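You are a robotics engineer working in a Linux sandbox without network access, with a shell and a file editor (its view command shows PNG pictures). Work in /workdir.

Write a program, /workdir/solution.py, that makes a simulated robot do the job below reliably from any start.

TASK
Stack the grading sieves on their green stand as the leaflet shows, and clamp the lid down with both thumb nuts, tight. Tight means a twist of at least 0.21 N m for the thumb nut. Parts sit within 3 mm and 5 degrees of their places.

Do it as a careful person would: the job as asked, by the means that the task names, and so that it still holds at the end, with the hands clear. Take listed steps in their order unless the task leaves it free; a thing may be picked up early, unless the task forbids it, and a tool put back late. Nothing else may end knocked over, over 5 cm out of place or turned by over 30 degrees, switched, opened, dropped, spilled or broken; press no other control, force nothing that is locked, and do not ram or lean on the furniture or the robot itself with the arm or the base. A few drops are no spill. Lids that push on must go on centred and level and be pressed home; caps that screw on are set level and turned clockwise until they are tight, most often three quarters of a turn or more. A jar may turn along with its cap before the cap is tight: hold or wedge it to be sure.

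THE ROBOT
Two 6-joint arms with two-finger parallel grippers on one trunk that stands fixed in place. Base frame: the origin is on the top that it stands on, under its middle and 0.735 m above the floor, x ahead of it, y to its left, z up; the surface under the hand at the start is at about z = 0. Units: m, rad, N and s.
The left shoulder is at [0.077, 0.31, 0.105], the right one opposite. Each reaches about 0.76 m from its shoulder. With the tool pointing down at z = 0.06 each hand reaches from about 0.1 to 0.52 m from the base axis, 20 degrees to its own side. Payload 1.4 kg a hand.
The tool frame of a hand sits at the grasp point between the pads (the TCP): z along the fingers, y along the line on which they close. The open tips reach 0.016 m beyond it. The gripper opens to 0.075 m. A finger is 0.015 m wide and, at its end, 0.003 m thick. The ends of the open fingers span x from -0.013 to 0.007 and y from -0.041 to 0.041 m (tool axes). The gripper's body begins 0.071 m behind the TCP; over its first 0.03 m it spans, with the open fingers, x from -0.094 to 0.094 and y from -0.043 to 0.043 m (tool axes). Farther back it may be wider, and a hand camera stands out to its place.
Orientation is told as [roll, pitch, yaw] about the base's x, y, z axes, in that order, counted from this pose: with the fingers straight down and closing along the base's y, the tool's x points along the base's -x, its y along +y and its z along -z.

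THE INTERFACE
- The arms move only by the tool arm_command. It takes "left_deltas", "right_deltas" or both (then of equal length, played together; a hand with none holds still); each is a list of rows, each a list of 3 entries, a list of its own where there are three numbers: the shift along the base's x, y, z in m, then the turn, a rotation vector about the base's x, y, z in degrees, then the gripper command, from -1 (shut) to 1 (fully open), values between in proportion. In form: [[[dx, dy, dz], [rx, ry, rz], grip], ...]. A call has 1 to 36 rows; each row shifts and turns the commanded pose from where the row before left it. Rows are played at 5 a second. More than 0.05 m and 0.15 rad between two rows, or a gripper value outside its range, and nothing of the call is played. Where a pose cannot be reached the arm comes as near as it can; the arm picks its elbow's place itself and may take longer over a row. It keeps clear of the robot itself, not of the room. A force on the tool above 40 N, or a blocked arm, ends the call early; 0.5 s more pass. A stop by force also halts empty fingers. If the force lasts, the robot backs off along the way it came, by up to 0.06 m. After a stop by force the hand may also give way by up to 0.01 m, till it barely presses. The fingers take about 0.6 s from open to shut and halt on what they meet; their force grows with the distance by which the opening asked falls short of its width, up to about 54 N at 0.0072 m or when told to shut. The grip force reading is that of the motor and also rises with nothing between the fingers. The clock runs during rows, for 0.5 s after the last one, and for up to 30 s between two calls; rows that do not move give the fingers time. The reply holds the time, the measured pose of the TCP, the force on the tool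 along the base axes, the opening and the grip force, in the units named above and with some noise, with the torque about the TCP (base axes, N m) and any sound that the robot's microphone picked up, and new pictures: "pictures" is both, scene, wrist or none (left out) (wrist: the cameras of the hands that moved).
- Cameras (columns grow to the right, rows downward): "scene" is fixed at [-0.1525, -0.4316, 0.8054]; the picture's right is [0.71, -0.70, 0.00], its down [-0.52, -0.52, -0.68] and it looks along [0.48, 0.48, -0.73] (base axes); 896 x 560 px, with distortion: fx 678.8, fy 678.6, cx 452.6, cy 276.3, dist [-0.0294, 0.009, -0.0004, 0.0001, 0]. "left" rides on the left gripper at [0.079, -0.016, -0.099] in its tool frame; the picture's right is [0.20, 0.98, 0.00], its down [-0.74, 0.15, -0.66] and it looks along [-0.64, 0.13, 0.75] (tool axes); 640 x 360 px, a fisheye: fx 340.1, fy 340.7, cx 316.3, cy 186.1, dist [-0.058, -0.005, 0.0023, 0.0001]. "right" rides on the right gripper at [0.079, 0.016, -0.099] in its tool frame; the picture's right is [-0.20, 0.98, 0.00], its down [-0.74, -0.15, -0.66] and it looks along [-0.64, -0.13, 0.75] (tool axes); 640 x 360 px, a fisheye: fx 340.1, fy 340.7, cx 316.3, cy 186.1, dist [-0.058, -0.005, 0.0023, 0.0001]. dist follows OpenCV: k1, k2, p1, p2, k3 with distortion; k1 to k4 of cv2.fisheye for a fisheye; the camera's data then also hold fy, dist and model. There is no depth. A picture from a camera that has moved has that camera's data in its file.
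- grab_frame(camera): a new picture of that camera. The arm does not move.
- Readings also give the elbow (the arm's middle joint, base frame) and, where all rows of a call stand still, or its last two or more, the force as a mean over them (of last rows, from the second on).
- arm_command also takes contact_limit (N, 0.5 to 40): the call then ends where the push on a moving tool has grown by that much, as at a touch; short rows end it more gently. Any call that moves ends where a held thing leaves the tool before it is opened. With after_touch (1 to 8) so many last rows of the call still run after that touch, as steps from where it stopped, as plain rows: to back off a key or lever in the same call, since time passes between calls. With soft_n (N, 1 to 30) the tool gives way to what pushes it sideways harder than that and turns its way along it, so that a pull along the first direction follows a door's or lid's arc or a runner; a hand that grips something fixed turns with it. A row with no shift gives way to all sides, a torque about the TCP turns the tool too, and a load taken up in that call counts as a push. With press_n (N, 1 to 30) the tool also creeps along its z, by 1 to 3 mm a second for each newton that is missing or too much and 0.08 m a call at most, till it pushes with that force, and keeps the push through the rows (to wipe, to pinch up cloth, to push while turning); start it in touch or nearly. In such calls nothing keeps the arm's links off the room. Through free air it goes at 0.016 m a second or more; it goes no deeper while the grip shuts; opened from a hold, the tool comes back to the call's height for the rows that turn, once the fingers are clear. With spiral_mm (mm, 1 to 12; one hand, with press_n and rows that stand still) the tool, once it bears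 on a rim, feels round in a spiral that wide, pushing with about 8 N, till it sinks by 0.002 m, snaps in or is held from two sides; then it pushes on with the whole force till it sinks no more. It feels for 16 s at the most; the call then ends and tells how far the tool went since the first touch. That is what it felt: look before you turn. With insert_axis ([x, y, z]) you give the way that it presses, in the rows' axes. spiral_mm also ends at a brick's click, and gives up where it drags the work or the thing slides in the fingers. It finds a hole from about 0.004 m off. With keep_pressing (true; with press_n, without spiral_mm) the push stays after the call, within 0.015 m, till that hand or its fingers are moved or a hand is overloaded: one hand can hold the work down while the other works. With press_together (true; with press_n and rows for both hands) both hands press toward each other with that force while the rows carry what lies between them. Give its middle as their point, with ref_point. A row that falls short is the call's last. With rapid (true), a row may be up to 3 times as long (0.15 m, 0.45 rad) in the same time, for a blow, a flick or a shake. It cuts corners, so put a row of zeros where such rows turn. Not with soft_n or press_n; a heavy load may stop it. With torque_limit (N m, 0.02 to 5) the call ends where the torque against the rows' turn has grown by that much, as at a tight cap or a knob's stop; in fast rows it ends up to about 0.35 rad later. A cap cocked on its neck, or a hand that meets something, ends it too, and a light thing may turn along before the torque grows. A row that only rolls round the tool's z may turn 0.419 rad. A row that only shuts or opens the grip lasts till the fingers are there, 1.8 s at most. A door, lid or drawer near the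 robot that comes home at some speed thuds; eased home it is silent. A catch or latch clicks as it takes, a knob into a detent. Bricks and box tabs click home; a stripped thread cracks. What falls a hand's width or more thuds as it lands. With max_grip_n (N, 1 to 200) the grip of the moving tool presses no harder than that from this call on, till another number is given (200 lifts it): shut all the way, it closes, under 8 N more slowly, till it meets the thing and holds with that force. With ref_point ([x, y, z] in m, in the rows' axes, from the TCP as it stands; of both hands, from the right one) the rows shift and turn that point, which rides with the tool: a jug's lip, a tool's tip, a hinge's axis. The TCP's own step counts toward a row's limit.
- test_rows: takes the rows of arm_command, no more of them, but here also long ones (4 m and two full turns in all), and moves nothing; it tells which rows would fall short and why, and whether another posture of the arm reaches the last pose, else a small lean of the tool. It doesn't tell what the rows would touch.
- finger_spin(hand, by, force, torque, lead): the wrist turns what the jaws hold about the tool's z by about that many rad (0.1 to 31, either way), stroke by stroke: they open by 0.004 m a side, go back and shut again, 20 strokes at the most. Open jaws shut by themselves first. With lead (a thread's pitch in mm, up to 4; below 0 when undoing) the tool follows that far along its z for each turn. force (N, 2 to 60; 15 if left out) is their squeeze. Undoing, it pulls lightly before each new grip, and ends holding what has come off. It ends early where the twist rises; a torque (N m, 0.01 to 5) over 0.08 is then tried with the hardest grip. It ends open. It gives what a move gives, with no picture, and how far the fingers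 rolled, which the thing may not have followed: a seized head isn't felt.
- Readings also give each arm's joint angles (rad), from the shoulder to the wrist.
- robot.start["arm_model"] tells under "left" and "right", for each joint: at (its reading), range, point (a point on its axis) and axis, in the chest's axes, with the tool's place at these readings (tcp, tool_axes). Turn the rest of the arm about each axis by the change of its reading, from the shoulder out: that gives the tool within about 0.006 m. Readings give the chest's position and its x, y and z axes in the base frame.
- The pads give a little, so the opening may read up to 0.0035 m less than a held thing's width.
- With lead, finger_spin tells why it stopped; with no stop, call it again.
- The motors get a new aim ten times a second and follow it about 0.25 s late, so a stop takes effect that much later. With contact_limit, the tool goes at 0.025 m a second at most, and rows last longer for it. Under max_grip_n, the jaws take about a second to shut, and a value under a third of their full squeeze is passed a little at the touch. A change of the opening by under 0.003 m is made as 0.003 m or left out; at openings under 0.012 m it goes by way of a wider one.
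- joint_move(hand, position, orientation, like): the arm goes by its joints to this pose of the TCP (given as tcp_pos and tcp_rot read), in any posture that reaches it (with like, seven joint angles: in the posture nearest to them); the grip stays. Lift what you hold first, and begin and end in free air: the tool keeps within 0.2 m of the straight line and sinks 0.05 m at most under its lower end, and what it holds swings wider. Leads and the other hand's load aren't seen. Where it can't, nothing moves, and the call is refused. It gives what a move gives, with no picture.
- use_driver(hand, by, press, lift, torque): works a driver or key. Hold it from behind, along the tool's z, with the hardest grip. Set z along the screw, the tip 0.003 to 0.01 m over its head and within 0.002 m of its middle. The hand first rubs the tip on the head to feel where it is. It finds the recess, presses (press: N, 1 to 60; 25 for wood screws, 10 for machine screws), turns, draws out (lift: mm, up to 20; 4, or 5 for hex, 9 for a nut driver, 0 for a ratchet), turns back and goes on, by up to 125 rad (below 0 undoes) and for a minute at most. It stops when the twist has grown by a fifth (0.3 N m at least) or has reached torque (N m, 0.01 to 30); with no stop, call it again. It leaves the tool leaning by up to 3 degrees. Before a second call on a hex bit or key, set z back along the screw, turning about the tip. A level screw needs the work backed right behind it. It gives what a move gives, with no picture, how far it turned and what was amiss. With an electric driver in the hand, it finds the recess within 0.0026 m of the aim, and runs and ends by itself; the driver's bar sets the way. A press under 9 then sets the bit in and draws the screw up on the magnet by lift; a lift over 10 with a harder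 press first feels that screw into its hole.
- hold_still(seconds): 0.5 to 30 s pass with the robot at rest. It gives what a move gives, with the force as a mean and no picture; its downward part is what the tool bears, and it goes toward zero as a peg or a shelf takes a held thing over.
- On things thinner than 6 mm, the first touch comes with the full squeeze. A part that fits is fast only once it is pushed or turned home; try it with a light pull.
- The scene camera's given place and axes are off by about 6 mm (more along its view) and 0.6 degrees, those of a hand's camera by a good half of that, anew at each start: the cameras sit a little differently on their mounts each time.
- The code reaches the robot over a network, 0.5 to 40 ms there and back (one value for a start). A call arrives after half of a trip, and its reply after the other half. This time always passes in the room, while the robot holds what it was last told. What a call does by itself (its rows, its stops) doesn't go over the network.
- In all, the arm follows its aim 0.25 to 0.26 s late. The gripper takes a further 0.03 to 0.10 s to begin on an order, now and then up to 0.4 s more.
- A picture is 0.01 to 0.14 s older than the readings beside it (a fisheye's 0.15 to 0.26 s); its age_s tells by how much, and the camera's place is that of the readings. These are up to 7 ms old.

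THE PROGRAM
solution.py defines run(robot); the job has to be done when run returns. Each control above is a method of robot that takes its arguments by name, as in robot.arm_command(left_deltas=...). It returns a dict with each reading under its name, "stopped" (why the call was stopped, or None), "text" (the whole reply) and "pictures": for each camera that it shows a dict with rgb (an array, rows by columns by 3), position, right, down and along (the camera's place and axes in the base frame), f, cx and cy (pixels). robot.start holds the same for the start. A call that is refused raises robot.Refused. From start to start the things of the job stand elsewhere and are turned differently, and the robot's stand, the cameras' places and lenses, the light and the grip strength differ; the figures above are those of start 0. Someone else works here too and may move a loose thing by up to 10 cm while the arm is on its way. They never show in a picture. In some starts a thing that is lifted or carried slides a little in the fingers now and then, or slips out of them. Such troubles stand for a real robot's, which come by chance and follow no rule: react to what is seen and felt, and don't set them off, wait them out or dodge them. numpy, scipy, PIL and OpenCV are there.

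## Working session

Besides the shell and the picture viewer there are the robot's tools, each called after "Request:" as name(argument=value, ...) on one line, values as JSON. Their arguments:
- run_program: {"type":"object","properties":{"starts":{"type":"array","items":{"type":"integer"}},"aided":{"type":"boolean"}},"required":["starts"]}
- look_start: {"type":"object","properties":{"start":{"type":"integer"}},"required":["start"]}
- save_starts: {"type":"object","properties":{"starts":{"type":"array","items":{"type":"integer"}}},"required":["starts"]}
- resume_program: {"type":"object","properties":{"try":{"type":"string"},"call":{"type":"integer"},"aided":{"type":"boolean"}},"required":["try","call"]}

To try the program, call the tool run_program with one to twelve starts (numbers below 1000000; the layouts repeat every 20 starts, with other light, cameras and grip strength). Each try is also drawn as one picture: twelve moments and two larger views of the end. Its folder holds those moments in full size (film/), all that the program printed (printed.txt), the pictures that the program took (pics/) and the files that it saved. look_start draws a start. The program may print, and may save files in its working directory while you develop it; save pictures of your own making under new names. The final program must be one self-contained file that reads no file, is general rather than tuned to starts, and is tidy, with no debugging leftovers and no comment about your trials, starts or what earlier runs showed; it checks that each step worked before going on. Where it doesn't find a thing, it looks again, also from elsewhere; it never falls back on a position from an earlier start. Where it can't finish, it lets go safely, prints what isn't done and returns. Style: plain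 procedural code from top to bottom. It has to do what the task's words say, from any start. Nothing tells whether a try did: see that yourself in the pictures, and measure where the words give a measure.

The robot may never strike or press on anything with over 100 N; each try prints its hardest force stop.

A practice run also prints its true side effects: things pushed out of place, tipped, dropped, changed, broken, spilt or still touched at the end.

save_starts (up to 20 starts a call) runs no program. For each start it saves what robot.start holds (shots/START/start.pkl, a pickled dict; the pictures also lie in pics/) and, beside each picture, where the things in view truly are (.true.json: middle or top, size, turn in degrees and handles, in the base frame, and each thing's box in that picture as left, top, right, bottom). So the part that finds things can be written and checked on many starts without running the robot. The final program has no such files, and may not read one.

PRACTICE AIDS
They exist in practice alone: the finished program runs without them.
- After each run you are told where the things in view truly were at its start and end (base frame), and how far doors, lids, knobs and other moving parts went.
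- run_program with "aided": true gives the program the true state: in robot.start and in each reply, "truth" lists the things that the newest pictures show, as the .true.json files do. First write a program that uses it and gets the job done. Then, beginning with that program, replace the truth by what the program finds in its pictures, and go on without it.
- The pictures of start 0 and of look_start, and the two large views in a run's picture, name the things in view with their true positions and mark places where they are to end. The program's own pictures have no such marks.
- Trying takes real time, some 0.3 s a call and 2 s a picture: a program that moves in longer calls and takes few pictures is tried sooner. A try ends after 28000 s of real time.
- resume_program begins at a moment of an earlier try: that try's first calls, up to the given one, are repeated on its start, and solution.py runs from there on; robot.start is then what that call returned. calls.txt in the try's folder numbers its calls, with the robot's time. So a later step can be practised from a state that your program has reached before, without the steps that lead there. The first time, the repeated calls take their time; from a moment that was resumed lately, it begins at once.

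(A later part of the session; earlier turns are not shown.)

```bash
cd /workdir/dev; cat p4_survey.py p5_plan.py
```

```text
# ---------------------------------------------------------------- finding things in a picture
# A view is a picture whose camera pose is known: {"cam", "eye", "mask"}.

CELL = 0.002
TABLE = np.dstack(np.mgrid[0.0:0.8:CELL, -0.7:0.8:CELL])
BAND_COLOURS = {"pan": (-0.15, 0.05), "fine": (-1.0, 0.4), "medium": (0.7, -0.08), "coarse": (0.6, -0.65)}


def from_above(view, z):
    """The picture's features as a map of the level at height z, and where that map is valid."""
    pixels = project(view["cam"], view["eye"], np.dstack([TABLE, np.full(TABLE.shape[:2], z)]))
    return sample(view["cam"]["features"], pixels), sample(view["mask"], pixels, 1) == 0


def around(reach):
    """Offsets of the cells of a map filter, as complex numbers."""
    steps = np.arange(-int(reach / CELL), int(reach / CELL) + 1) * CELL
    return steps[:, None] + 1j * steps[None, :]


def mean_over(image, shape):
    return cv2.filter2D(image.astype(np.float32), -1, (shape / np.abs(shape).sum()).astype(np.float32))


def best_cells(score, least, count, apart):
    cells = np.argwhere((score > least) & (score == maximum_filter(score, int(2 * apart / CELL))))
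    return sorted(map(tuple, cells), key=lambda cell: -score[cell])[:count]


def fixture_at(xy, yaw):
    stand = np.array([xy[0], xy[1], 0.0]), rz(yaw)
    return {"stand": stand, "board": shifted(stand, -STAND_AHEAD * stand[1][:, 0])}


def find_fixture(cam):
    """Finds the board with the green stand in a scene picture, and with it the camera's exact pose."""
    view = {"cam": cam, "eye": cam["pose"], "mask": lens_mask(cam)}
    features, valid = from_above(view, PLATE_TOP - 0.004)
    wooden = np.where(valid, features @ OFF_GREEN, 0)
    scores, yaws = [], np.radians(np.arange(-80, 91, 10))
    for yaw in yaws:
        local = around(0.14) * np.exp(-1j * yaw)
        beyond = np.array([s * part - half for part, half in zip((local.real, local.imag), PLATE_HALF) for s in (1, -1)])
        margins = [mean_over(wooden, (np.abs(side - 0.016) < 0.01) & (side == beyond.max(0))) for side in beyond]
        scores.append(np.sort(margins, 0)[:2].mean(0) - mean_over(wooden, beyond.max(0) < -0.004))
    cov, fits = np.diag([0.005 ** 2] * 3 + [0.008 ** 2] * 3 + [0.008 ** 2] * 2 + [0.06 ** 2]), []

    def model(x):
        eye, poses = nudged(cam["pose"], x), fixture_at(x[6:8], x[8])
        edges = {**stand_edges(eye[0], poses["stand"]), "board": board_edges(eye[0], poses["board"])}
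        return eye, edges, solids_of("stand", poses["stand"])

    for cell in best_cells(np.max(scores, 0), 0.1, 3, 0.06):
        mean = np.r_[np.zeros(6), TABLE[cell], yaws[np.argmax([score[cell] for score in scores])]]
        fits += [fit_edges(cam, model, mean, cov, view["mask"], spread=cov * scale) for scale in (1, 2)]
    fit = max(fits, key=lambda fit: agreement(fit, fit["seen"])[0], default=None)
    if not fit or agreement(fit, ["plate", "seat"])[1] < 0.55 or agreement(fit, ["board"])[1] < 0.3:
        return False
    world.update(fixture_at(fit["x"][6:8], fit["x"][8]))
    state["scene"] = nudged(cam["pose"], fit["x"])
    return True


def scene_view(picture):
    cam = camera(picture)
    return {"cam": cam, "eye": state["scene"], "mask": lens_mask(cam)}


def fit_thing(view, name, pose, spreads):
    """Fits one thing to a view. Returns how well it agrees (0 to 1), the points in view, and its pose."""
    loose, others = np.flatnonzero(spreads), all_solids(but=name)

    def pose_at(x):
        return nudged_thing(name, pose, np.eye(6)[:, loose] @ x)

    def model(x):
        return view["eye"], edges_of(view["eye"][0], name, pose_at(x)), solids_of(name, pose_at(x)) + others

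    fit = fit_edges(view["cam"], model, np.zeros(len(loose)), np.diag(np.square(spreads)[loose]), view["mask"])
    return fit["quality"], fit["seen"][name][0], pose_at(fit["x"])


def find_leaflet(view):
    """Finds the leaflet, which stands behind the board."""
    poses = [shifted(world["board"], world["board"][1] @ [BOARD_HALF[0] + 0.03, y, 0]) for y in np.arange(-0.33, 0.34, 0.03)]
    fits = [fit_thing(view, "leaflet", pose, [0.012, 0.015, 0, 0, 0, 0.03]) for pose in poses]
    world["leaflet"] = max(fits, key=lambda fit: fit[0] * fit[1])[2]


def ground_at(p):
    """The height of the surface under a point."""
    if box_gap(at_height(p, 0)[None], world["stand"], PLATE_HALF, 1)[0] < 0:
        return PLATE_TOP
    return BOARD_TOP * (box_gap(at_height(p, 0)[None], world["board"], BOARD_HALF, 1)[0] < 0)


def vacant(p, radius):
    """Whether a thing of this radius could lie here beside those that are known."""
    beside = [np.linalg.norm((middle_of(pose) - p)[:2]) - (NUT_RADIUS + 0.004 if name in NUTS else RIM_RADIUS)
              for name, pose in world["things"].items() if name not in world["rods"].values()]
    return min(beside + [leaflet_gap(at_height(p, 0.005)[None])[0]]) > radius - 0.01


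def wood_colour(view):
    on_board = np.c_[chance.uniform(-1, 1, (600, 2)) * BOARD_HALF, np.full(600, BOARD_TOP)]
    pixels = project(view["cam"], view["eye"], world["board"][0] + on_board @ world["board"][1].T)
    found = sample(view["cam"]["features"], pixels)[sample(view["mask"], pixels, 1) == 0]
    wooden = found[(found[:, 0] > 0.2) & (found[:, 1] > -0.4)]
    return np.median(wooden, 0) if len(wooden) > 20 else np.array([0.45, -0.15, 4.6])


def band_name(view, pose):
    """Which of the round parts this is, by the colour of its side; None if the view does not show that clearly."""
    arc = in_sight(view["eye"][0], pose, RIM_RADIUS)[0][0], 0.9
    heights = np.linspace(BAND_LOW + 0.003, BAND_HIGH - 0.003, 5)
    pixels = project(view["cam"], view["eye"], [ring_edge(pose, z, RIM_RADIUS, 21, ANY, arc)[:, :3] for z in heights])
    visible = (sample(view["mask"], pixels, 1) == 0).all(0)
    if visible.sum() < 8 or np.linalg.norm(pixels[0] - pixels[-1], axis=1).mean() < 3.5:
        return None
    colours = (sample(view["cam"]["features"], pixels)[:, visible] - wood_colour(view))[..., :2].reshape(-1, 1, 2)
    nearest = np.linalg.norm(colours - [BAND_COLOURS[name] for name in ORDER], axis=2).argmin(1)
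    votes = np.bincount(nearest, minlength=len(ORDER)) / len(colours)
    if votes[0] > 0.85:
        return "pan"
    return ORDER[1 + votes[1:].argmax()] if votes[1:].max() > 0.45 else None


def ring_places(view, height, radius):
    """Where a ring of this radius lies at this height above the board, the likeliest place first."""
    features, valid = from_above(view, BOARD_TOP + height)
    slope = np.gradient(features, axis=0) + 1j * np.gradient(features, axis=1)
    grain = (slope ** 2).sum(2)
    grain *= cv2.erode(valid.astype(np.uint8), np.ones((3, 3))) / (np.abs(grain) + 0.04 ** 2)
    offsets = around(radius + 0.01)
    ring = np.exp(-0.5 * ((np.abs(offsets) - radius) / 0.002) ** 2) * unit(offsets[..., None])[..., 0] ** 2
    score = (mean_over(grain.real, ring.real) + mean_over(grain.imag, ring.imag)) * 2 / np.pi
    places = [TABLE[cell] for cell in best_cells(score, 0.15, 10, 0.02)]
    return [at_height(p, ground_at(p)) for p in places]


def register(name, pose, quality, points):
    """Notes a find, unless a surer one has its name or its place."""
    trust = quality * np.sqrt(points)
    rivals = [other for other, at in world["things"].items()
              if other == name or (other not in NUTS and np.linalg.norm((at[0] - pose[0]) * [1, 1, 3]) < 1.6 * RIM_RADIUS)]
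    if all(other not in world["stack"] and state["trust"][other] < trust for other in rivals):
        for other in rivals:
            del world["things"][other]
        world["things"][name], state["trust"][name] = pose, trust


def find_sieves(view):
    for p in ring_places(view, SIEVE_HEIGHT - 0.001, RIM_RADIUS - 0.001) + [next_seat()[0]]:
        pose = fit_thing(view, "round part", (p, np.eye(3)), [0.003, 0.003, 0, 0, 0, 0])[2]
        name = band_name(view, pose)
        if name and name not in world["stack"]:
            quality, points, pose = fit_thing(view, name, pose, [0.002, 0.002, 0, 0, 0, 0])
            if quality > 0.3: note("sieve", name, quality, points, pose)
            if quality > (0.6 if name == "pan" else 0.5) and points > 50:
                register(name, pose, quality, points)


def find_lid(view):
    places = sorted(ring_places(view, LID_DISC, DISC_RADIUS), key=lambda p: not vacant(p, RIM_RADIUS))[:3]
    places += [next_seat()[0]] * (len(world["stack"]) == len(ORDER))
    fits = [fit_thing(view, "lid", (p, rz(yaw)), [0.003, 0.003, 0, 0, 0, 0.15])
            for p in places for yaw in np.arange(0, 3.1, 0.35)]
    quality, points, pose = max((fit for fit in fits if fit[1] > 40), key=lambda fit: fit[0], default=(0, 0, None))
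    note("lid", "lid", quality, points, pose)
    if quality > 0.62:
        register("lid", pose, quality, points)


def middle_of(nut):
    return nut[0] + nut[1][:, 2] * NUT_MIDDLE


def resting_nut(middle, R, ground):
    """The pose of a nut with these axes that touches the ground and has the middle of its head over that point."""
    rims = (0, HUB_RADIUS), (HUB_HEIGHT, NUT_RADIUS), (NUT_HEIGHT, NUT_RADIUS)
    lowest = min(height * R[2, 2] - radius * np.hypot(R[0, 2], R[1, 2]) for height, radius in rims)
    return at_height(middle - R[:, 2] * NUT_MIDDLE, ground - lowest), R


def bore_darkness(view, nut):
    """How much darker than the face around it the picture is where this nut has its bore, from 0 to 1."""
    face = face_in_sight(view["eye"][0], nut)
    rings = [ring_edge(nut, face, radius, 16, ANY)[:, :3] for radius in (0.002, 0.0063)]
    inner, outer = (np.median(sample(view["cam"]["features"], project(view["cam"], view["eye"], P))[:, 2]) for P in rings)
    return np.clip((outer - inner) / 0.6, 0, 1)


def fit_nut(view, name, point):
    """Fits a nut seen toward that point in all ways that it can lie: on its hub or head, tipped over, or on its rim."""
    axes = [np.eye(3), rx(np.pi)] + [rz(k * np.pi / 5) @ ry(tilt) for tilt in (0.88, np.pi / 2) for k in range(10)]
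    eye, fits = view["eye"][0], []

    def merit(fit):
        return (fit[0] + 0.15 * bore_darkness(view, fit[2]) + 0.04 * (tilt_of(fit[2][1]) < 15)) * np.sqrt(fit[1])

    for tried, spread in ((axes[::3], 0.006), (axes, 0.003)):
        for ground in (0, BOARD_TOP, PLATE_TOP):
            middle = eye + (point - eye) * (ground + NUT_MIDDLE - eye[2]) / (point[2] - eye[2])
            if any(ground_at(middle + 0.01 * rz(a)[0]) == ground for a in np.arange(4) * np.pi / 2):
                poses = [resting_nut(middle, R, ground) for R in tried]
                fits += [fit_thing(view, name, pose, [spread, spread, 0.001, 0.12, 0.12, 0]) for pose in poses]
        fit = max(fits, key=merit, default=(0, 0, (point, np.eye(3))))
        if fit[0] < 0.3:
            break
        point = middle_of(fit[2])
    return fit


def find_nuts(view):
    """Nuts are small spots that are yellower than all around them."""
    features, valid = from_above(view, 0.02)
    features = features - wood_colour(view)
    yellow = np.clip(features[..., 0] + features[..., 1] - np.abs(features[..., 1]), -0.05, 0.6) * valid
    offsets = np.abs(around(0.05))
    score = mean_over(yellow, offsets < 0.012) - 2 * np.maximum(mean_over(yellow, np.abs(offsets - 0.04) < 0.01), 0)
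    eye, spots = view["eye"][0], [at_height(TABLE[cell], 0.02) for cell in best_cells(score, 0.12, 40, 0.018)]
    spots = [p for p in spots if not hidden(eye, p[None], all_solids())[0] and vacant(p, NUT_RADIUS)][:5]

    def off_hint(name, point):
        return np.inf if name in world["things"] else np.linalg.norm(state["hints"].get(name, UP) - point)

    for point in sorted(spots, key=lambda p: min(off_hint(name, p) for name in NUTS) > 0.05):
        name = min(NUTS, key=lambda name: off_hint(name, point))
        known = [middle_of(world["things"][nut]) for nut in NUTS if nut in world["things"]]
        in_line = any(np.linalg.norm(np.cross(p - eye, unit(point - eye))) < NUT_RADIUS for p in known)
        if name not in world["things"] and not in_line:
            quality, points, pose = fit_nut(view, name, point)
            note("nut", round(tilt_of(pose[1])), quality, points, pose)
            if quality > 0.55 and points > 20 and vacant(middle_of(pose), NUT_RADIUS):
                world["things"][name] = pose


def survey(view):
    """Adds the things that the view shows to those that are known. Nuts wait till the yellow sieve is told from them."""
    if any(name not in world["things"] for name in ORDER):
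        find_sieves(view)
    if "lid" not in world["things"]:
        find_lid(view)
    if "medium" in world["things"] and any(name not in world["things"] for name in NUTS):
        find_nuts(view)


# ---------------------------------------------------------------- choosing grips and views
# A plan is a dict: its rating, the hand, the grip (the tool's pose in the thing's frame) and the tool's axes at the goal.

FEASIBLE, NUT_LEAN, TOPPLE = 0.35, 34, 108
OPEN = {"lid": 0.05, **{name: 0.036 for name in ORDER}, **{name: 0.046 for name in NUTS}}
WIDTH = {"lid": (0.021, 0.028), **{name: (0.0015, 0.007) for name in ORDER}, **{name: (0.0245, 0.032) for name in NUTS}}


def rating(hand, poses, gap, skip=()):
    """How well these true poses suit: about 1 with ample room in the joints and around the arm."""
    room = min(arm_room(hand, compose(pose, state["offset"][hand])) for pose in poses)
    if room < 0.06:
        return room
    own = hand_balls(hand, gap, None)
    balls = np.array([np.vstack([placed(own, pose), arm_balls(hand, joints_for(hand, pose))]) for pose in poses])
    wanted = np.minimum(0.003 + 0.17 * np.linalg.norm(balls[0, :, :3] - poses[0][0], axis=1), 0.03)
    leeway = (gaps(balls.reshape(-1, 4), skip).reshape(len(poses), -1) / wanted).min()
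    variety = 0.04 * min(state["mishaps"], 3) * chance.normal()
    return min(room / 0.2, leeway, 1) * (1 + variety) + 0.1 * min(room, 0.6) + 0.05 * min(leeway, 2)


def best(plans):
    return max(plans, key=lambda plan: plan["rating"], default={"rating": -1})


def grip_on(name, yaw, lean, side=1):
    """The tool's pose in a thing's frame: round a sieve's wall (the sieve on that side), the lid's knob or a nut's head."""
    R = tool_rot(yaw, lean)
    if name in ORDER:
        return UP * (SIEVE_HEIGHT - 0.004) + R @ [0.0025, -side * WALL_RADIUS, 0], R
    if name == "lid":
        return UP * (KNOB_TOP - 0.005) + R @ [0.002, 0, 0], R
    return UP * (NUT_MIDDLE - 0.0013 - 0.0028 * R[2, 2]) - R @ [0.002, 0, 0.009], R


def pick_rating(hand, name, pose, grip):
    tool = compose(pose, grip)
    return rating(hand, [tool, shifted(tool, UP * 0.06)], OPEN[name], [name])


def way_in(pose):
    """From a place on the stand back to where the way in between the rods begins."""
    return [pose] + [shifted(pose, world["stand"][1] @ [-x, 0, 0.034]) for x in (0, 0.035, 0.07, 0.105)]


def next_seat():
    """The pose of the next part of the stack; the lid's is turned so that its holes meet the rods."""
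    stand, count = world["stand"], len(world["stack"])
    if count == len(ORDER):
        return at_height(stand[0], SEAT_FLOOR + count * SIEVE_PITCH), stand[1] @ rz(np.pi / 2)
    below = world["things"][world["stack"][-1]] if count else stand
    return at_height((stand[0] + below[0]) / 2, SEAT_FLOOR + count * SIEVE_PITCH), np.eye(3)


def plan_sieve(name, pose):
    plans, yaws = [], range(-180, 180, 10)
    for hand, side, (lean, liking) in product(SIDE, (1, -1), ((30, 0.0), (38, -0.15), (20, -0.05), (10, -0.2))):
        grips = [grip_on(name, yaw, lean, side) for yaw in yaws]
        picks = [pick_rating(hand, name, pose, grip) for grip in grips]
        if max(picks) > FEASIBLE:
            puts = [rating(hand, way_in(compose(next_seat(), grip)), 0.02, [name]) for grip in grips]
            plans.append({"rating": min(max(picks), max(puts)) + liking, "hand": hand,
                          "grip": grips[np.argmax(picks)], "axes": grips[np.argmax(puts)][1]})
    return best(plans)


def plan_lid(name, pose):
    plans, seat = [], next_seat()
    for hand, yaw, (lean, liking) in product(SIDE, range(-180, 1, 10), ((30, 0.0), (38, -0.1), (23, -0.05))):
        goal = compose(seat, grip_on(name, yaw, lean))
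        put = rating(hand, way_in(goal)[:4], 0.045, [name])
        for grip in (grip_on(name, yaw, lean), grip_on(name, yaw + 180, lean)) if put > FEASIBLE else ():
            score = min(put, pick_rating(hand, name, pose, grip)) + liking - abs(yaw + 90) / 600
            plans.append({"rating": score, "hand": hand, "grip": grip, "axes": goal[1]})
    return best(plans)


def on_rod(k, z):
    return at_height(rod_foot(k), z), np.eye(3)


def stroke_range(hand, k, lean=NUT_LEAN):
    """The yaws at which a hand can begin and end a clockwise stroke at rod k, and one at which it can come from above."""
    skip = [k] + [name for name in NUTS if world["rods"].get(-k) != name]

    def suits(yaw, height):
        return rating(hand, [compose(on_rod(k, THREAD_START + height), grip_on(NUTS[0], yaw, lean))], OPEN[NUTS[0]], skip)

    yaws = bearing(hand, rod_foot(k)) + np.arange(60, -61, -5)
    span = max((list(row) for good, row in groupby(yaws, key=lambda yaw: suits(yaw, 0) > 0.5) if good), key=len, default=[])
    entries = [yaw for yaw in span[2:] if suits(yaw, 0.03) > 0.4]
    return (span[0], span[-1], entries[min(1, len(entries) - 1)]) if entries else (0, 0, 0)


def plan_nut(name, pose):
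    plans, k = [], next(k for k in (-1, 1) if k not in world["rods"])
    for hand, (lean, liking) in product(SIDE, ((NUT_LEAN, 0.0), (26, -0.1), (40, -0.15))):
        _, last, entry = stroke_range(hand, k, lean)
        for yaw in range(-180, 180, 10) if entry - last >= 30 else ():
            grip = grip_on(name, yaw, lean)
            plans.append({"rating": pick_rating(hand, name, pose, grip) + liking, "hand": hand, "grip": grip,
                          "axes": tool_rot(entry, lean), "rod": k, "last": last + 5})
    return best(plans)


def plan_for(name, pose):
    return (plan_sieve if name in ORDER else plan_lid if name == "lid" else plan_nut)(name, pose)


def lying(name, p, R):
    """The pose of a thing with these axes that touches the board at this place."""
    if name in NUTS:
        return resting_nut(p, R, BOARD_TOP)
    return at_height(p, BOARD_TOP + RIM_RADIUS * np.hypot(R[0, 2], R[1, 2])), R


def free_spots(name):
    """Places on the board with room for this thing, those in the middle of the arms' reach first."""
    room = 0.09 if name == "lid" else 0.06 if name in ORDER else 0.04
    spots = [world["board"][0] + world["board"][1] @ [x, y, 0]
             for x, y in product(np.arange(-0.09, 0.091, 0.03), np.arange(-0.34, 0.341, 0.04))]
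    others = [(pose[0], 0.02 if other in NUTS else 0.085 if other == "lid" else RIM_RADIUS)
              for other, pose in world["things"].items() if other != name]
    spots = [p for p in spots if box_gap(p[None], world["stand"], PLATE_HALF, 1)[0] > room
             and all(np.linalg.norm((p - q)[:2]) > room + size for q, size in others)]
    return sorted(spots, key=lambda p: np.linalg.norm(p - [0.28, 0.25 * (name in NUTS), 0]))


def plan_put_down(hand, name, grip, spots):
    """How a hand with this grip can lay the thing down as upright as may be: a plan with the thing's pose.

    A nut that leans by more than TOPPLE degrees falls on its head; such a plan is rated below zero.
    """
    plans, axis = [], grip[1].T @ UP
    for spot, yaw, lean in product(spots, range(-120, 121, 30), (None, 41, 35, -25, -35) if name in NUTS else (None,)):
        R = tool_rot(bearing(hand, spot) + yaw, lean or 0)
        R = turn_onto(R @ axis, UP) @ R if lean is None else R
        pose = lying(name, spot, R @ grip[1].T)
        score, tilt = pick_rating(hand, name, pose, grip), tilt_of(pose[1])
        if score > FEASIBLE:
            plans.append({"rating": min(score, 0.9) - tilt / 400 - (tilt > TOPPLE), "pose": pose})
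    return best(plans)


def plan_relay(name, pose):
    """A way to take a thing that no hand can bring to its place at once, and lay it where or how it is easier to take."""
    plans, spots, least = [], free_spots(name)[:8], FEASIBLE - 0.03 * min(state["mishaps"], 6)
    leans, sides = range(-170, 181, 10) if name in NUTS else (-10, 10, 30), (1, -1) if name in ORDER else (1,)
    for hand, lean, side in product(SIDE, leans, sides):
        grips = [grip_on(name, yaw, lean, side) for yaw in range(-180, 180, 15)]
        take = best({"rating": pick_rating(hand, name, pose, grip), "hand": hand, "grip": grip} for grip in grips)
        put = plan_put_down(hand, name, take["grip"], spots) if take["rating"] > least else {"rating": -1}
        if put["rating"] > 0:
            plans.append({**take, "rating": put["rating"] + 0.5 * min(take["rating"], 0.7), "pose": put["pose"]})
    return best(plans)


def plan_view(point, distance):
    """A hand and a pose from which its camera has a free view of the point."""
    plans, patch = [], point + np.array([[0, 0.02, 0], [0, -0.02, 0], [0.02, 0, 0], [-0.02, 0, 0]])
    solids = [solid for name, pose in world["things"].items() if name in world["stack"] for solid in solids_of(name, pose)]
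    for hand, yaw, lean in product(SIDE, range(-90, 91, 15), (-10, 5, 20, 35)):
        place, axes = state["mount"][hand]
        R = tool_rot(bearing(hand, point) + yaw, lean)
        eye = point - R @ unit(axes[:, 2] - 0.25 * axes[:, 1]) * distance
        pose = eye - R @ place, R
        room = arm_room(hand, compose(pose, state["offset"][hand]))
        if room > 0.08 and not hidden(eye, patch, solids).any():
            leeway = gaps(np.vstack([placed(state["gripper"][hand], pose), arm_balls(hand, joints_for(hand, pose))])).min()
            variety = 0.03 * min(state["mishaps"], 4) * chance.normal()
            score = min(room / 0.2, leeway / 0.035, 1) - abs(yaw) / 500 - abs(lean - 20) / 200 + variety
            plans.append({"rating": score - np.linalg.norm(point - arm_foot(hand)) / 2, "hand": hand, "pose": pose})
    return best(plans)
```

```bash
cd /workdir/dev; cat p6_task.py
```

```text
# ---------------------------------------------------------------- looking for things

def scene_picture():
    return call("grab_frame", camera="scene")["pictures"]["scene"]


def look_at(point, distance):
    """Brings a wrist camera to a view of the point. Returns the hand and the view, or None if there is no such view."""
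    plan = plan_view(point, distance)
    if plan["rating"] < 0:
        return None
    park(other_hand(plan["hand"]))
    travel(plan["hand"], plan["pose"], 0.075)
    return {**look(plan["hand"]), "hand": plan["hand"]}


def learn_the_place(start):
    """Finds the stand, the leaflet and what else the first picture shows, and parks the arms."""
    for hand in SIDE:
        state["mount"][hand] = find_mount(hand, camera(start["pictures"][hand]))
        rise(hand)
    picture = start["pictures"]["scene"]
    for turn in (0.0, 0.6, -0.6, None):
        if find_fixture(camera(picture)):
            break
        if turn is None:
            raise Mishap("the stand is not to be seen")
        for hand in SIDE:
            aside = parking_joints(hand) + [turn * SIDE[hand], 0, 0, 0, 0, 0]
            play(hand, joint_path(hand, [joints_for(hand, state["aim"][hand]), aside]))
        picture = scene_picture()
    find_leaflet(scene_view(picture))
    survey(scene_view(picture))


def find(name):
    """Looks for a thing, from one place after another, until its pose is known."""
    if name in world["things"]:
        return
    survey(scene_view(scene_picture()))
    board = world["board"]
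    hint = state["hints"].get(name, board[0])
    points = [board[0] + board[1] @ [x, y, 0] for x, y in product((-0.08, 0.13), (-0.4, -0.2, 0.0, 0.2, 0.4))]
    points += [board[0] + board[1] @ [x, y, 0] for x, y in ((0, -0.6), (0, 0.55), (-0.2, -0.1), (0.3, 0.35), (0.3, -0.45))]
    likely = [hint] if name in state["hints"] else [board[0] + board[1] @ [-0.02, y, 0] for y in (-0.29, 0.29)]
    for point in likely + sorted(points, key=lambda p: np.linalg.norm(p - hint)):
        if name in world["things"]:
            return
        view = look_at(at_height(point, 0.02), 0.3)
        if view:
            survey(view)
    if name not in world["things"]:
        state["trust"] = dict.fromkeys(state["trust"], 0)
        for nut in set(NUTS) - set(world["rods"].values()):
            world["things"].pop(nut, None)
        raise Mishap(f"the {name} is nowhere to be seen")


def forget(name, where):
    state["hints"][name] = at_height(where, 0)
    world["things"].pop(name, None)


def locate(hand, name, shift):
    """Takes a new look at a lying thing that is about that far from where it was believed to be."""
    old = world["things"][name]
    level = old[0][2] < 0.012 and tilt_of(old[1]) < 5 and abs(box_gap(old[0][None], world["board"], BOARD_HALF, 1)[0]) > 0.02
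    height, tilt = (0.0007, 0.02) if level else (0.003, 0.1)
    view = look(hand, {name: [shift, shift, height, tilt, tilt, 12 * shift * (name == "lid")]})
    pose = view["poses"][name]
    mistaken = name in ORDER and band_name(view, pose) not in (name, None)
    if name in NUTS and shift > 0.004:
        mistaken = fit_nut(view, name, middle_of(pose))[2][1][:, 2] @ pose[1][:, 2] < 0.9
    if mistaken or not view["located"] or agreement(view, [name])[1] < 0.55:
        forget(name, old[0])
        survey(view)
        raise Mishap(f"the {name} is not where it was")
    world["things"][name] = pose
    return pose


def study_nut(name):
    """Finds out from close by how a nut lies."""
    middle = middle_of(world["things"][name])
    view = look_at(middle, 0.19)
    if view:
        for nut in NUTS:
            if nut in world["things"] and np.linalg.norm(middle_of(world["things"][nut]) - middle) < 0.05:
                forget(nut, middle)
        find_nuts(view)
        if name not in world["things"] or np.linalg.norm(middle_of(world["things"][name]) - middle) > 0.05:
            raise Mishap(f"the {name} is not where it was")


# ---------------------------------------------------------------- taking, carrying and placing

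def gripping(hand, name):
    return WIDTH[name][0] <= opening(hand) <= WIDTH[name][1]


def held_pose(hand):
    return compose(true_pose(hand), state["held"][hand][1])


def check_hold(hand):
    """Makes sure that the hand still holds its load, and sees how that sits in the fingers."""
    name = state["held"][hand][0]
    for shift, turn in ((0.002, 0.04), (0.007, 0.2)) if gripping(hand, name) else ():
        view = look(hand, {name: [shift] * 3 + [turn, turn, turn * (name == "lid")]})
        if agreement(view, [name])[1] > 0.55:
            state["held"][hand] = name, compose(invert(view["tool"]), view["poses"][name])
            return
    raise Mishap(f"the {name} has slipped")


def leaning_like(tool, planned):
    """The tool's pose, turned about its closing line back to the lean for which the room was checked."""
    closing = tool[1][:, 1]
    return tool[0], rot(closing * (difference(planned, tool)[3:] @ closing)) @ tool[1]


def pick(name, plan):
    hand, grip = plan["hand"], plan["grip"]
    planned = compose(world["things"][name], grip)
    park(other_hand(hand))
    travel(hand, shifted(planned, UP * 0.06), OPEN[name])
    above = shifted(leaning_like(compose(locate(hand, name, 0.006), grip), planned), UP * 0.025)
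    slide(hand, above)
    settle(hand, above, 0.0015)
    tool = leaning_like(compose(locate(hand, name, 0.002), grip), planned)
    slide(hand, tool, 0.008)
    if settle(hand, tool) > 0.003:
        forget(name, tool[0])
        slide(hand, shifted(tool, UP * 0.012))
        slide(hand, shifted(tool, UP * 0.06))
        raise Mishap(f"the hand met something on its way to the {name}")
    play(hand, [0])
    if not gripping(hand, name):
        forget(name, tool[0])
        raise Mishap(f"the fingers missed the {name}")
    state["held"][hand] = name, compose(invert(true_pose(hand)), world["things"].pop(name))
    slide(hand, shifted(tool, UP * 0.06))
    check_hold(hand)


def tool_for(hand, target, axes, height=0.0):
    """The tool's pose, with about these axes, that holds the load so high above the target."""
    name, held = state["held"][hand]
    R = turn_onto(axes @ held[1][:, 2], target[1][:, 2]) @ axes
    if name == "lid":
        R = rz(np.radians((yaw_of(target[1]) - yaw_of(R @ held[1]) + 90) % 180 - 90)) @ R
    return target[0] + UP * height - R @ held[0], R


def steer(hand, target, axes, drop, gain):
    """Lowers the aim by that much and corrects the load's place over the target. Returns its height and its miss."""
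    p, R = state["aim"][hand]
    miss = at_height(target[0] - held_pose(hand)[0], 0)
    turn = difference(tool_for(hand, target, axes), true_pose(hand))[3:]
    play(hand, [(p + gain * miss - UP * drop, rot(0.5 * gain * turn) @ R)], rest=1)
    offset = held_pose(hand)[0] - target[0]
    return offset[2], np.hypot(offset[0], offset[1])


def sag_of(hand):
    """How far the hand hangs below its aim."""
    return state["aim"][hand][0][2] - read_pose(hand)[0][2]


def lower(hand, target, axes, entry):
    """Lowers the load until it presses on something; it is free till `entry` above the target. Returns the free sag."""
    height, miss = held_pose(hand)[0][2] - target[0][2], 1
    for _ in range(12):
        if height < entry + 0.003 and miss < 0.0005:
            break
        height, miss = steer(hand, target, axes, np.clip(height - entry - 0.0018, 0, 0.003), 0.7)
    sag = sag_of(hand)
    for _ in range(int(height / 0.003) + 7):
        part_way_in = 0.002 < steer(hand, target, axes, 0.003, 0.3)[0] < entry - 0.001
        if sag - sag_of(hand) > (0.009 if part_way_in else 0.0055):
            break
    return sag


def rim_height(name):
    """How deep a round part or the lid sinks into what is under it."""
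    return SEAT_TOP - SEAT_FLOOR if name == "pan" else SIEVE_HEIGHT - SIEVE_PITCH


def seated(name, pose, target):
    miss = pose[0] - target[0]
    highest = 0.0022 if name in NUTS else rim_height(name) - 0.0025 - RIM_RADIUS * np.radians(tilt_of(pose[1]))
    return np.hypot(miss[0], miss[1]) < 0.0065 and -0.005 < miss[2] < highest and tilt_of(pose[1]) < 4


def insert(hand, target, axes, entry):
    """Lowers the load into its place, whose rim is `entry` higher. Returns the free sag.

    The camera tells distances less well than directions. Where the load stays on the rim, the height that it seems
    to have shows how far that estimate is off, and the next try is shifted accordingly.
    """
    name, offsets, slants = state["held"][hand][0], list(product(np.arange(-5, 6) * 0.0011, (0, 0.0011, -0.0011))), []
    for _ in range(9):
        expected = np.clip(0.8 * np.median(slants), -0.0045, 0.0045) if slants else 0
        offsets.sort(key=lambda offset: np.hypot(offset[0] - expected, 1.9 * offset[1]))
        slide(hand, tool_for(hand, target, axes, entry + 0.012), 0.008)
        settle(hand, tool_for(hand, target, axes, entry + 0.012), 0.0015, 2)
        check_hold(hand)
        sight = target[0] + entry * UP - compose(tool_for(hand, target, axes, entry), state["mount"][hand])[0]
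        ahead = unit(at_height(sight, 0))
        note("offset", np.round(np.array(offsets[0]) * 1e3, 1), round(expected * 1e3, 1))
        sag = lower(hand, shifted(target, np.array([ahead, np.cross(UP, ahead)]).T @ offsets.pop(0)), axes, entry)
        check_hold(hand)
        if seated(name, held_pose(hand), target):
            return sag
        slants.append((held_pose(hand)[0][2] - target[0][2] - entry) * (sight @ ahead) / sight[2])
    raise Mishap(f"the {name} does not go into its place")


def let_go(hand, gap, sag):
    """Takes the push off and opens the fingers."""
    name, pose = state["held"][hand][0], held_pose(hand)
    play(hand, [shifted(state["aim"][hand], UP * (sag - sag_of(hand))), None, gap])
    state["held"][hand], world["things"][name] = None, pose


def withdraw(hand, height=0.04):
    """Lifts the hand out of where it is, if the arm can."""
    goal = shifted(true_pose(hand), UP * height)
    if goal[0][2] < 0.3 and arm_room(hand, as_read(hand, goal)) > -0.1:
        slide(hand, goal)


def put_down(hand, pose=None):
    """Lays the load on a free spot of the board."""
    name, held = state["held"][hand]
    pose = pose or plan_put_down(hand, name, invert(held), free_spots(name)[:20]).get("pose")
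    if not pose:
        raise Mishap(f"there is no room to put the {name} down")
    axes = pose[1] @ held[1].T
    travel(hand, tool_for(hand, pose, axes, 0.06))
    check_hold(hand)
    slide(hand, tool_for(hand, pose, axes, 0.015))
    let_go(hand, OPEN[name], lower(hand, pose, axes, 0.003))
    withdraw(hand, 0.06)


def fetch(name):
    """Takes a thing with a grip in which it can be brought to its place. Returns the plan."""
    for _ in range(5):
        find(name)
        if name in NUTS:
            study_nut(name)
        plan = plan_for(name, world["things"][name])
        note("plan", name, plan)
        if plan["rating"] > FEASIBLE:
            pick(name, plan)
            return plan
        plan = plan_relay(name, world["things"][name])
        note("relay", name, plan)
        if plan["rating"] < 0:
            forget(name, world["things"][name][0])
            break
        pick(name, plan)
        put_down(plan["hand"], plan["pose"])
    raise Mishap(f"no hand can take the {name} as it lies")


def stack(name):
    """Sets a round part or the lid on the stack."""
    plan, seat = fetch(name), next_seat()
    hand, axes = plan["hand"], plan["axes"]
    way = way_in(tool_for(hand, seat, axes))
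    travel(hand, way[3 if name == "lid" else 4])
    check_hold(hand)
    slide(hand, tool_for(hand, seat, axes, 0.034))
    check_hold(hand)
    entry = ROD_TOP - BAR_LOW - seat[0][2] if name == "lid" else rim_height(name)
    let_go(hand, 0.045 if name == "lid" else 0.02, insert(hand, seat, axes, entry))
    withdraw(hand, 0.035)
    pose = locate(hand, name, 0.002)
    if not seated(name, pose, seat):
        raise Mishap(f"the {name} sits askew")
    world["things"][name] = at_height(pose[0], seat[0][2]), turn_onto(pose[1][:, 2], UP) @ pose[1]
    world["stack"].append(name)


# ---------------------------------------------------------------- the nuts

def start_nut(name):
    """Sets a nut on a free rod and gives it its first turn."""
    plan = fetch(name)
    hand, axes, k = plan["hand"], plan["axes"], plan["rod"]
    target = on_rod(k, THREAD_START)
    travel(hand, tool_for(hand, target, axes, 0.03))
    check_hold(hand)
    sag = insert(hand, target, axes, ROD_TOP - THREAD_START)
    lead = difference(state["aim"][hand], as_read(hand, tool_for(hand, target, axes)))[2]
    turns = np.radians(np.linspace(0, plan["last"] - yaw_of(-axes), 14)[1:])
    play(hand, [shifted(as_read(hand, tool_for(hand, target, rz(turn) @ axes)), UP * lead) for turn in turns])
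    let_go(hand, OPEN[name], sag)
    world["things"][name] = target
    nut_height(hand, name)
    world["rods"][k] = name


def nut_height(hand, name):
    """Looks how far down its rod a nut is."""
    old = world["things"][name]
    view = look(hand, {name: [0.001, 0.001, 0.002, 0, 0, 0]})
    pose = view["poses"][name]
    on_thread = np.linalg.norm((pose[0] - old[0])[:2]) < 0.003 and pose[0][2] < THREAD_START + 0.002
    if agreement(view, [name])[1] < 0.42 or not on_thread:
        forget(name, old[0])
        world["rods"] = {k: other for k, other in world["rods"].items() if other != name}
        raise Mishap(f"the {name} is not on its rod")
    world["things"][name] = at_height(old[0], pose[0][2]), old[1]
    return pose[0][2]


def round_nut(name, yaw):
    return compose(world["things"][name], grip_on(name, yaw, NUT_LEAN))


def swing(work, a, b, press=0.0):
    """Rows that turn the tool about a nut's axis from one yaw to another."""
    yaws = a + (b - a) * eased(int(abs(a - b) / 16) + 1)
    return [shifted(as_read(work["hand"], round_nut(work["nut"], yaw)), work["lead"] - UP * press) for yaw in yaws]


def twist(hand):
    return state["reading"][hand + "_wrist_torque"][2]


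def reach_nut(k):
    """Brings the open fingers round the nut on rod k, ready for a stroke.

    Returns what the strokes need: hand, nut, first and last yaw, the aim's lead, and the twist read in an empty stroke.
    """
    name = world["rods"][k]
    ranges = {hand: stroke_range(hand, k) for hand in SIDE}
    hand = max(SIDE, key=lambda hand: ranges[hand][0] - ranges[hand][1] + 30 * (hand == "left"))
    first, last, entry = ranges[hand]
    if first - last < 25:
        raise Mishap(f"no hand can turn the {name}")
    work = {"hand": hand, "nut": name, "first": first, "last": last, "lead": np.zeros(3)}
    work.update(state["sweeps"].get((hand, k), {}))
    park(other_hand(hand))
    if np.linalg.norm(true_pose(hand)[0] - round_nut(name, entry)[0]) > 0.02:
        travel(hand, shifted(round_nut(name, entry), UP * 0.033), OPEN[name])
        nut_height(hand, name)
        slide(hand, shifted(round_nut(name, entry), UP * 0.004), 0.008)
    play(hand, [OPEN[name]] + swing(work, yaw_of(-true_pose(hand)[1]), first, -0.004), rapid=True)
    if "idle" not in work:
        yaws, leads, twists = np.linspace(first, last, 4), [], []
        for before, yaw in zip(np.r_[first, yaws], yaws):
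            play(hand, swing(work, before, yaw, -0.003), rest=3, rapid=True)
            twists.append(twist(hand))
            leads.append(state["aim"][hand][0] - read_pose(hand)[0])
            nut_height(hand, name)
        state["sweeps"][hand, k] = {"lead": UP * np.mean(leads, 0), "idle": np.mean(twists[1:])}
        work.update(state["sweeps"][hand, k])
        note("sweep", np.round(np.array(leads) * 1e3, 1).tolist(), twists)
        play(hand, swing(work, last, first), rest=1, rapid=True)
    return work


def run_down(k, room):
    """Spins the nut on rod k down, with a light grip, until it is only that far above the lid's bar."""
    goal, height, stalls = world["things"]["lid"][0][2] + BAR_TOP + room, world["things"][world["rods"][k]][0][2], 0
    if height < goal + 0.0006:
        return
    work = reach_nut(k)
    hand, name, first, last = work["hand"], work["nut"], work["first"], work["last"]
    per_stroke = PITCH * (first - last) / 360
    while height > goal + per_stroke:
        strokes = min(int((height - goal) / per_stroke), 4)
        for _ in range(strokes):
            forth = swing(work, first, last, 0.006 * (height > THREAD_START - 0.001))
            play(hand, [2 * NUT_RADIUS - 0.003] + forth + [None, OPEN[name] - 0.004] + swing(work, last, first), rapid=True)
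        before, height = height, nut_height(hand, name)
        note("run", name, strokes, round(height * 1e3, 2), "lag", np.round((true_pose(hand)[0] - round_nut(name, first)[0]) * 1e3, 1))
        if height > before - 0.3 * strokes * per_stroke:
            stalls += 1
            if height < goal + 0.0015:
                break
            if stalls > 2:
                raise Mishap(f"the {name} does not run down")


def screwed_home(twists):
    """Whether twists, read every few degrees, show a nut that is home: it takes the full twist or the pads slip on it."""
    return sum(value >= FULL_TWIST for value in twists) >= 2 or sum(value >= FIRM_TWIST for value in twists) >= 12


def tighten(k):
    """Turns the nut on rod k until it is home. Returns the degrees that the hand turned before the nut was firm."""
    work = reach_nut(k)
    hand, name, first, last = work["hand"], work["nut"], work["first"], work["last"]
    slack, twists = 0, [0]
    for _ in range(12):
        play(hand, swing(work, first, first) + [None, 0])
        yaw = first
        while yaw > last + 4 and not screwed_home(twists):
            step = min(5 if max(twists[-2:]) > 0.2 else 12, yaw - last)
            play(hand, swing(work, yaw, yaw - step), rest=3)
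            yaw -= step
            slack += step * (max(twists) < FIRM_TWIST)
            twists.append(twist(hand) - work["idle"])
        note("tighten", name, np.round(twists, 2), opening(hand))
        play(hand, [OPEN[name]])
        if screwed_home(twists):
            withdraw(hand, 0.03)
            print(f"The {name} took a twist of {sorted(twists)[-2]:.2f} N m.")
            return slack
        play(hand, swing(work, yaw, first), rapid=True)
    raise Mishap(f"the {name} does not get tight")


def clamp():
    """Puts both nuts on, runs them down and tightens them in turn till neither gives; one alone would tip the lid."""
    for name, room in zip(NUTS + NUTS[:1], (0.002, 0.0005, 0.0002)):
        if name not in world["rods"].values():
            start_nut(name)
        run_down(next(k for k, other in world["rods"].items() if other == name), room)
    slacks = []
    for k in list(world["rods"]) * 4:
        slacks.append(tighten(k))
        if len(slacks) >= 4 and max(slacks[-2:]) <= 40:
            return
    raise Mishap("the nuts do not stay tight")


# ---------------------------------------------------------------- the job

def recover():
    """Frees the hands after a mishap."""
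    for hand in SIDE:
        if state["held"][hand] and not gripping(hand, state["held"][hand][0]):
            forget(state["held"][hand][0], held_pose(hand)[0])
            state["held"][hand] = None
        if not state["held"][hand] and opening(hand) < 0.04:
            play(hand, [opening(hand) + 0.018])
        if clearance(hand, [true_pose(hand)], opening(hand), state["held"][hand])[0] < 0.012:
            withdraw(hand)
        if state["held"][hand]:
            put_down(hand)


def keep_trying(step, *arguments):
    state["mishaps"] = 0
    while True:
        try:
            if state["mishaps"]:
                recover()
            return step(*arguments)
        except Mishap as mishap:
            state["mishaps"] += 1
            if state["mishaps"] > 12:
                raise
            print(f"Trying again: {mishap}.")


def give_up(mishap):
    """Lays down what the hands hold, takes them away, and tells what is left to do."""
    for step, *arguments in [(recover,)] + [(park, hand) for hand in SIDE]:
        try:
            step(*arguments)
        except Mishap as further:
            print(f"Could not clear the hands: {further}.")
    left = [f"stack the {name}" for name in ORDER + ("lid",) if name not in world["stack"]]
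    print(f"Stopped because {mishap}. Not done: {', '.join(left + ['clamp the lid with both nuts'])}.")


def run(robot):
    begin(robot)
    try:
        learn_the_place(robot.start)
    except Mishap as mishap:
        print(f"Nothing is done because {mishap}.")
        return
    try:
        for name in ORDER + ("lid",):
            keep_trying(find, name)
        for name in ORDER + ("lid",):
            keep_trying(stack, name)
        keep_trying(clamp)
        for hand in SIDE:
            keep_trying(park, hand)
        print("The grader is stacked and both nuts are tight.")
    except Mishap as mishap:
        give_up(mishap)
```

```bash
cd /workdir/dev; cat dbg.py; sed -n 138,160p p2_vision.py; cat final.py; cat mk.sh
```

```text
import pickle, copy, traceback, time
np.set_printoptions(precision=4, suppress=True, linewidth=200)
LOG = []
_call, _look = call, look
def call(name, **kw):
    r = _call(name, **kw)
    state['ncall'] = state.get('ncall', 0) + (name != 'grab_frame')
    if r.get('truth'): state['truth'] = {**state.get('truth', {}), **{t['name'] + ('' if t['name'] != 'thumb nut' else str(i)): t for i, t in enumerate(r['truth'])}}; state['truth_now'] = r['truth']
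    if r.get('pictures'): state['pic'] = r['pictures']
    if r.get('stopped'): print('   STOP', name, r['stopped'])
    for l in r.get('text', '').split('\n'):
        if 'sound' in l or 'hear' in l or 'out of reach' in l: print('   SOUND', state['ncall'], l)
    if 't' in r: state['t'] = r['t']
    state['reply'] = r
    return r
def snapshot():
    return copy.deepcopy(({k: v for k, v in state.items() if k not in ('robot', 'reading', 'pic', 'reply', 'truth', 'truth_now', 'scene')}, {k: v for k, v in state['reading'].items() if k.startswith(('left_', 'right_'))}, world))
def overlay(cam, pose, edges, solids=(), scale=1.5):
    im = cv2.resize(((cam['rgb'][..., ::-1] / 255.) ** .75 * 255).astype(np.uint8), None, fx=scale, fy=scale, interpolation=cv2.INTER_CUBIC)
    for e in edges.values():
        for u in project(cam, pose, edge_places(pose[0], e)[~hidden(pose[0], edge_places(pose[0], e), solids)]):
            if np.abs(u).max() < 3000: cv2.circle(im, tuple(np.round(((u + .5) * scale - .5) * 16).astype(int)), 10, (0, 255, 0), -1, cv2.LINE_AA, 4)
    return im
def look(hand, free=None, picture=None, **kw):
    picture = picture or still_picture(hand)
    snap = snapshot(); before = true_pose(hand)
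    fit = _look(hand, free, picture, **kw)
    n = len(LOG)
    LOG.append(dict(hand=hand, free=free, kw=kw, pic={**picture, 'rgb': None}, snap=snap, truth=state.get('truth_now'), x=fit['x'], poses=fit['poses'], tool=fit['tool'], seen=fit['seen'], ncall=state.get('ncall')))
    d = difference(fit['tool'], before)
    print(f"   look{n} c{state.get('ncall')} {hand[0]} {'ok' if fit['located'] else 'LOST'} d", np.round(d[:3] * 1e3, 1), np.round(np.degrees(d[3:]), 1), 'sd', np.round(np.sqrt(np.diag(fit['cov'])[:3]) * 1e3, 1), ' '.join(f'{k}:{a}/{b:.2f}' for k, (a, b) in fit['seen'].items() if a), *[f"| {k} {np.round(fit['poses'][k][0] * 1e3, 1)} tilt {tilt_of(fit['poses'][k][1]):.1f}" for k in free or {}])
    cv2.imwrite(f'look{n:03d}.jpg', overlay(fit['cam'], *fit['model'](fit['x'])), [1, 80])
    return fit
def show(hand, tag=''):
    r = state['reading']; p, R = true_pose(hand); d = difference(read_pose(hand), state['aim'][hand])
    print(tag, 'c%s' % state.get('ncall'), 'p', np.round(p * 1e3, 1), 'lag', np.round(d[:3] * 1e3, 1), np.round(np.degrees(d[3:]), 1), 'F', r[hand + '_contact_force'], 'T', r[hand + '_wrist_torque'], 'open', r[hand + '_opening'], r[hand + '_finger_force'])
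NAMES = {'catch pan': 'pan', 'fine sieve': 'fine', 'medium sieve': 'medium', 'coarse sieve': 'coarse', 'clamp lid': 'lid'}
def world_from_truth(truth):
    n = 0
    for t in truth:
        c, a = np.array(t['centre']), np.radians(t['yaw'])
        if t['name'] in NAMES: world['things'][NAMES[t['name']]] = (at_height(c, t['foot_top_z'][0]), rz(a))
        elif t['name'] == 'thumb nut': world['things'][f'nut{n}'] = (at_height(c, t['foot_top_z'][0]), np.eye(3)); n += 1
        elif t['name'] == 'sieve leaflet': world['leaflet'] = (at_height(c, 0) - [.0965, 0, 0], rz(a + np.pi / 2))
        else: world['stand' if 'stand' in t['name'] else 'board'] = (at_height(c, 0), rz(a + np.pi / 2))
def tell(*names):
    r = call('grab_frame', camera='scene')
    for t in r.get('truth', []):
        if any(n in t['name'] for n in names): print('   TRUE', t['name'], t['centre'], 'yaw', t['yaw'], 'tilt', t['tilt'], t['foot_top_z'])
def save():
    pickle.dump(LOG, open('log.pkl', 'wb')); pickle.dump(snapshot(), open('end.pkl', 'wb'))

def resume(robot, path):
    s, r, w = pickle.load(open(path, 'rb'))
    begin(robot); state.update(s); state['reading'].update(r); state['reading'].update({k: v for k, v in robot.start.items() if k.startswith(('left_', 'right_'))}); world.update(w)
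def note(*a):
    def f(v):
        if isinstance(v, dict): return '{' + ', '.join(f'{k}: {f(x)}' for k, x in v.items()) + '}'
        if isinstance(v, tuple) and len(v) == 2 and np.shape(v[1]) == (3, 3): return f"{np.round(v[0] * 1e3, 1)}" + f(v[1])
        if np.shape(v) == (3, 3): return f"<yaw {yaw_of(v * np.sign(v[2, 2])):.0f} tilt {tilt_of(v):.0f}>"
        return f'{v:.2f}' if isinstance(v, float) else str(v)
    print('  ', *map(f, a))
#RUNTIME
import builtins
TRACE = open('trace.txt', 'w')
def print(*a, **k):
    builtins.print(*a, file=TRACE, flush=True)
    if a and str(a[0]).startswith(('Trying', 'Stopped', 'Nothing', 'Could', 'The grader', 'Traceback', '!')): builtins.print(f"c{state.get('ncall')}", *a)
def traced(fn, after=False):
    def g(*a, **k):
        if not after: print('>>', fn.__name__, f"c{state.get('ncall')} t{state.get('t')}", *[x for x in a if isinstance(x, (str, int))])
        r = fn(*a, **k)
        if after: show(a[0], '     ' + fn.__name__)
        return r
    return g
for _n in ('find', 'pick', 'insert', 'put_down', 'stack', 'start_nut', 'run_down', 'tighten', 'recover', 'study_nut', 'look_at'): globals()[_n] = traced(globals()[_n])
for _n in ('lower',): globals()[_n] = traced(globals()[_n], True)
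_steer = steer
def steer(*a):
    r = _steer(*a); state.setdefault('steps', []).append('%.1f/%.1f/%.1f' % (r[0] * 1e3, r[1] * 1e3, sag_of(a[0]) * 1e3)); return r
_lower = lower
def lower(*a):
    state['steps'] = []
    r = _lower(*a); print('        h/miss/sag', *state['steps']); return r
_run = run
def run(robot):
    t = time.time()
    try: _run(robot)
    except Exception: print(traceback.format_exc())
    print('! calls', state.get('ncall'), 'looks', len(LOG), 'real %.0f s' % (time.time() - t))
    save()


# ---------------------------------------------------------------- fitting models to a picture

def edge_places(eye, rows):
    across = unit(np.cross(rows[:, 3:6], rows[:, :3] - eye))
    return rows[:, :3] + across * (rows[:, 12] * np.sign((across * rows[:, 6:9]).sum(1)))[:, None]


def thinned(pixels):
    """Picks points so that they lie some pixels apart."""
    way = np.cumsum(np.linalg.norm(np.diff(pixels, axis=0, prepend=pixels[:1]), axis=1)) // 2.5
    return np.diff(way, prepend=-1) > 0


def edge_peaks(cam, mask, pixels, normals, change, reach):
    """Across each model point: the offsets searched, how much each looks like its edge, and the exact offsets."""
    steps = np.arange(-reach - 1, reach + 1.01, 0.5)
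    grid = pixels[:, None] + steps[None, :, None] * normals[:, None]
    along = (normals[:, ::-1] * [1, -1])[:, None]
    profile = sum(sample(cam["features"], grid + a * along) for a in (-1.3, 0, 1.3)) / 3
    slope = profile[:, 4:] - profile[:, :-4]
    steps, grid = steps[2:-2], grid[:, 2:-2]
import re, ast, collections
src = ''.join(open(f'/workdir/dev/{f}.py').read() for f in 'p1_head p2_vision p3_motion p4_survey p5_plan p6_task'.split())
src = ''.join(l for l in src.splitlines(True) if not re.match(r'\s*(if quality > 0.3: )?note\(', l))
for old, new in [('def look(hand, free=None, picture=None):', 'def look(hand, free=None):'),
                 ('camera(picture or still_picture(hand))', 'camera(still_picture(hand))'),
                 (', model=model)', ')')]:
    assert src.count(old) == 1, old
    src = src.replace(old, new)
open('/workdir/solution.py', 'w').write(src)
tree = ast.parse(src)
loads = collections.Counter(n.id for n in ast.walk(tree) if isinstance(n, ast.Name) and isinstance(n.ctx, ast.Load))
top = []
for n in tree.body:
    if isinstance(n, (ast.FunctionDef, ast.ClassDef)): top.append(n.name)
    elif isinstance(n, ast.Assign): top += [m.id for t in n.targets for m in ast.walk(t) if isinstance(m, ast.Name)]
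    elif isinstance(n, (ast.Import, ast.ImportFrom)): top += [(a.asname or a.name) for a in n.names]
print('unused top:', [t for t in top if not loads[t]], 'twice:', [t for t, c in collections.Counter(top).items() if c > 1])
import builtins
known = set(top) | set(dir(builtins))
for f in tree.body:
    if isinstance(f, ast.FunctionDef):
        st = {n.id for n in ast.walk(f) if isinstance(n, ast.Name) and isinstance(n.ctx, ast.Store)} | {n.arg for n in ast.walk(f) if isinstance(n, ast.arg)} | {n.name for n in ast.walk(f) if isinstance(n, (ast.FunctionDef, ast.ExceptHandler)) and n is not f and n.name}
        ld = {n.id for n in ast.walk(f) if isinstance(n, ast.Name) and isinstance(n.ctx, ast.Load)}
        if st - ld - {'_'}: print('unused in', f.name, st - ld - {'_'})
        if ld - st - known: print('undefined in', f.name, ld - st - known)
        if st & set(top): print('shadows in', f.name, st & set(top))
print(len(src.splitlines()), 'lines, longest', max(map(len, src.splitlines())), 'over 130:', sum(len(l) > 130 for l in src.splitlines()))
#!/bin/bash
cd /workdir/dev; cat "$@" > ../solution.py; python3 -m py_compile ../solution.py
```

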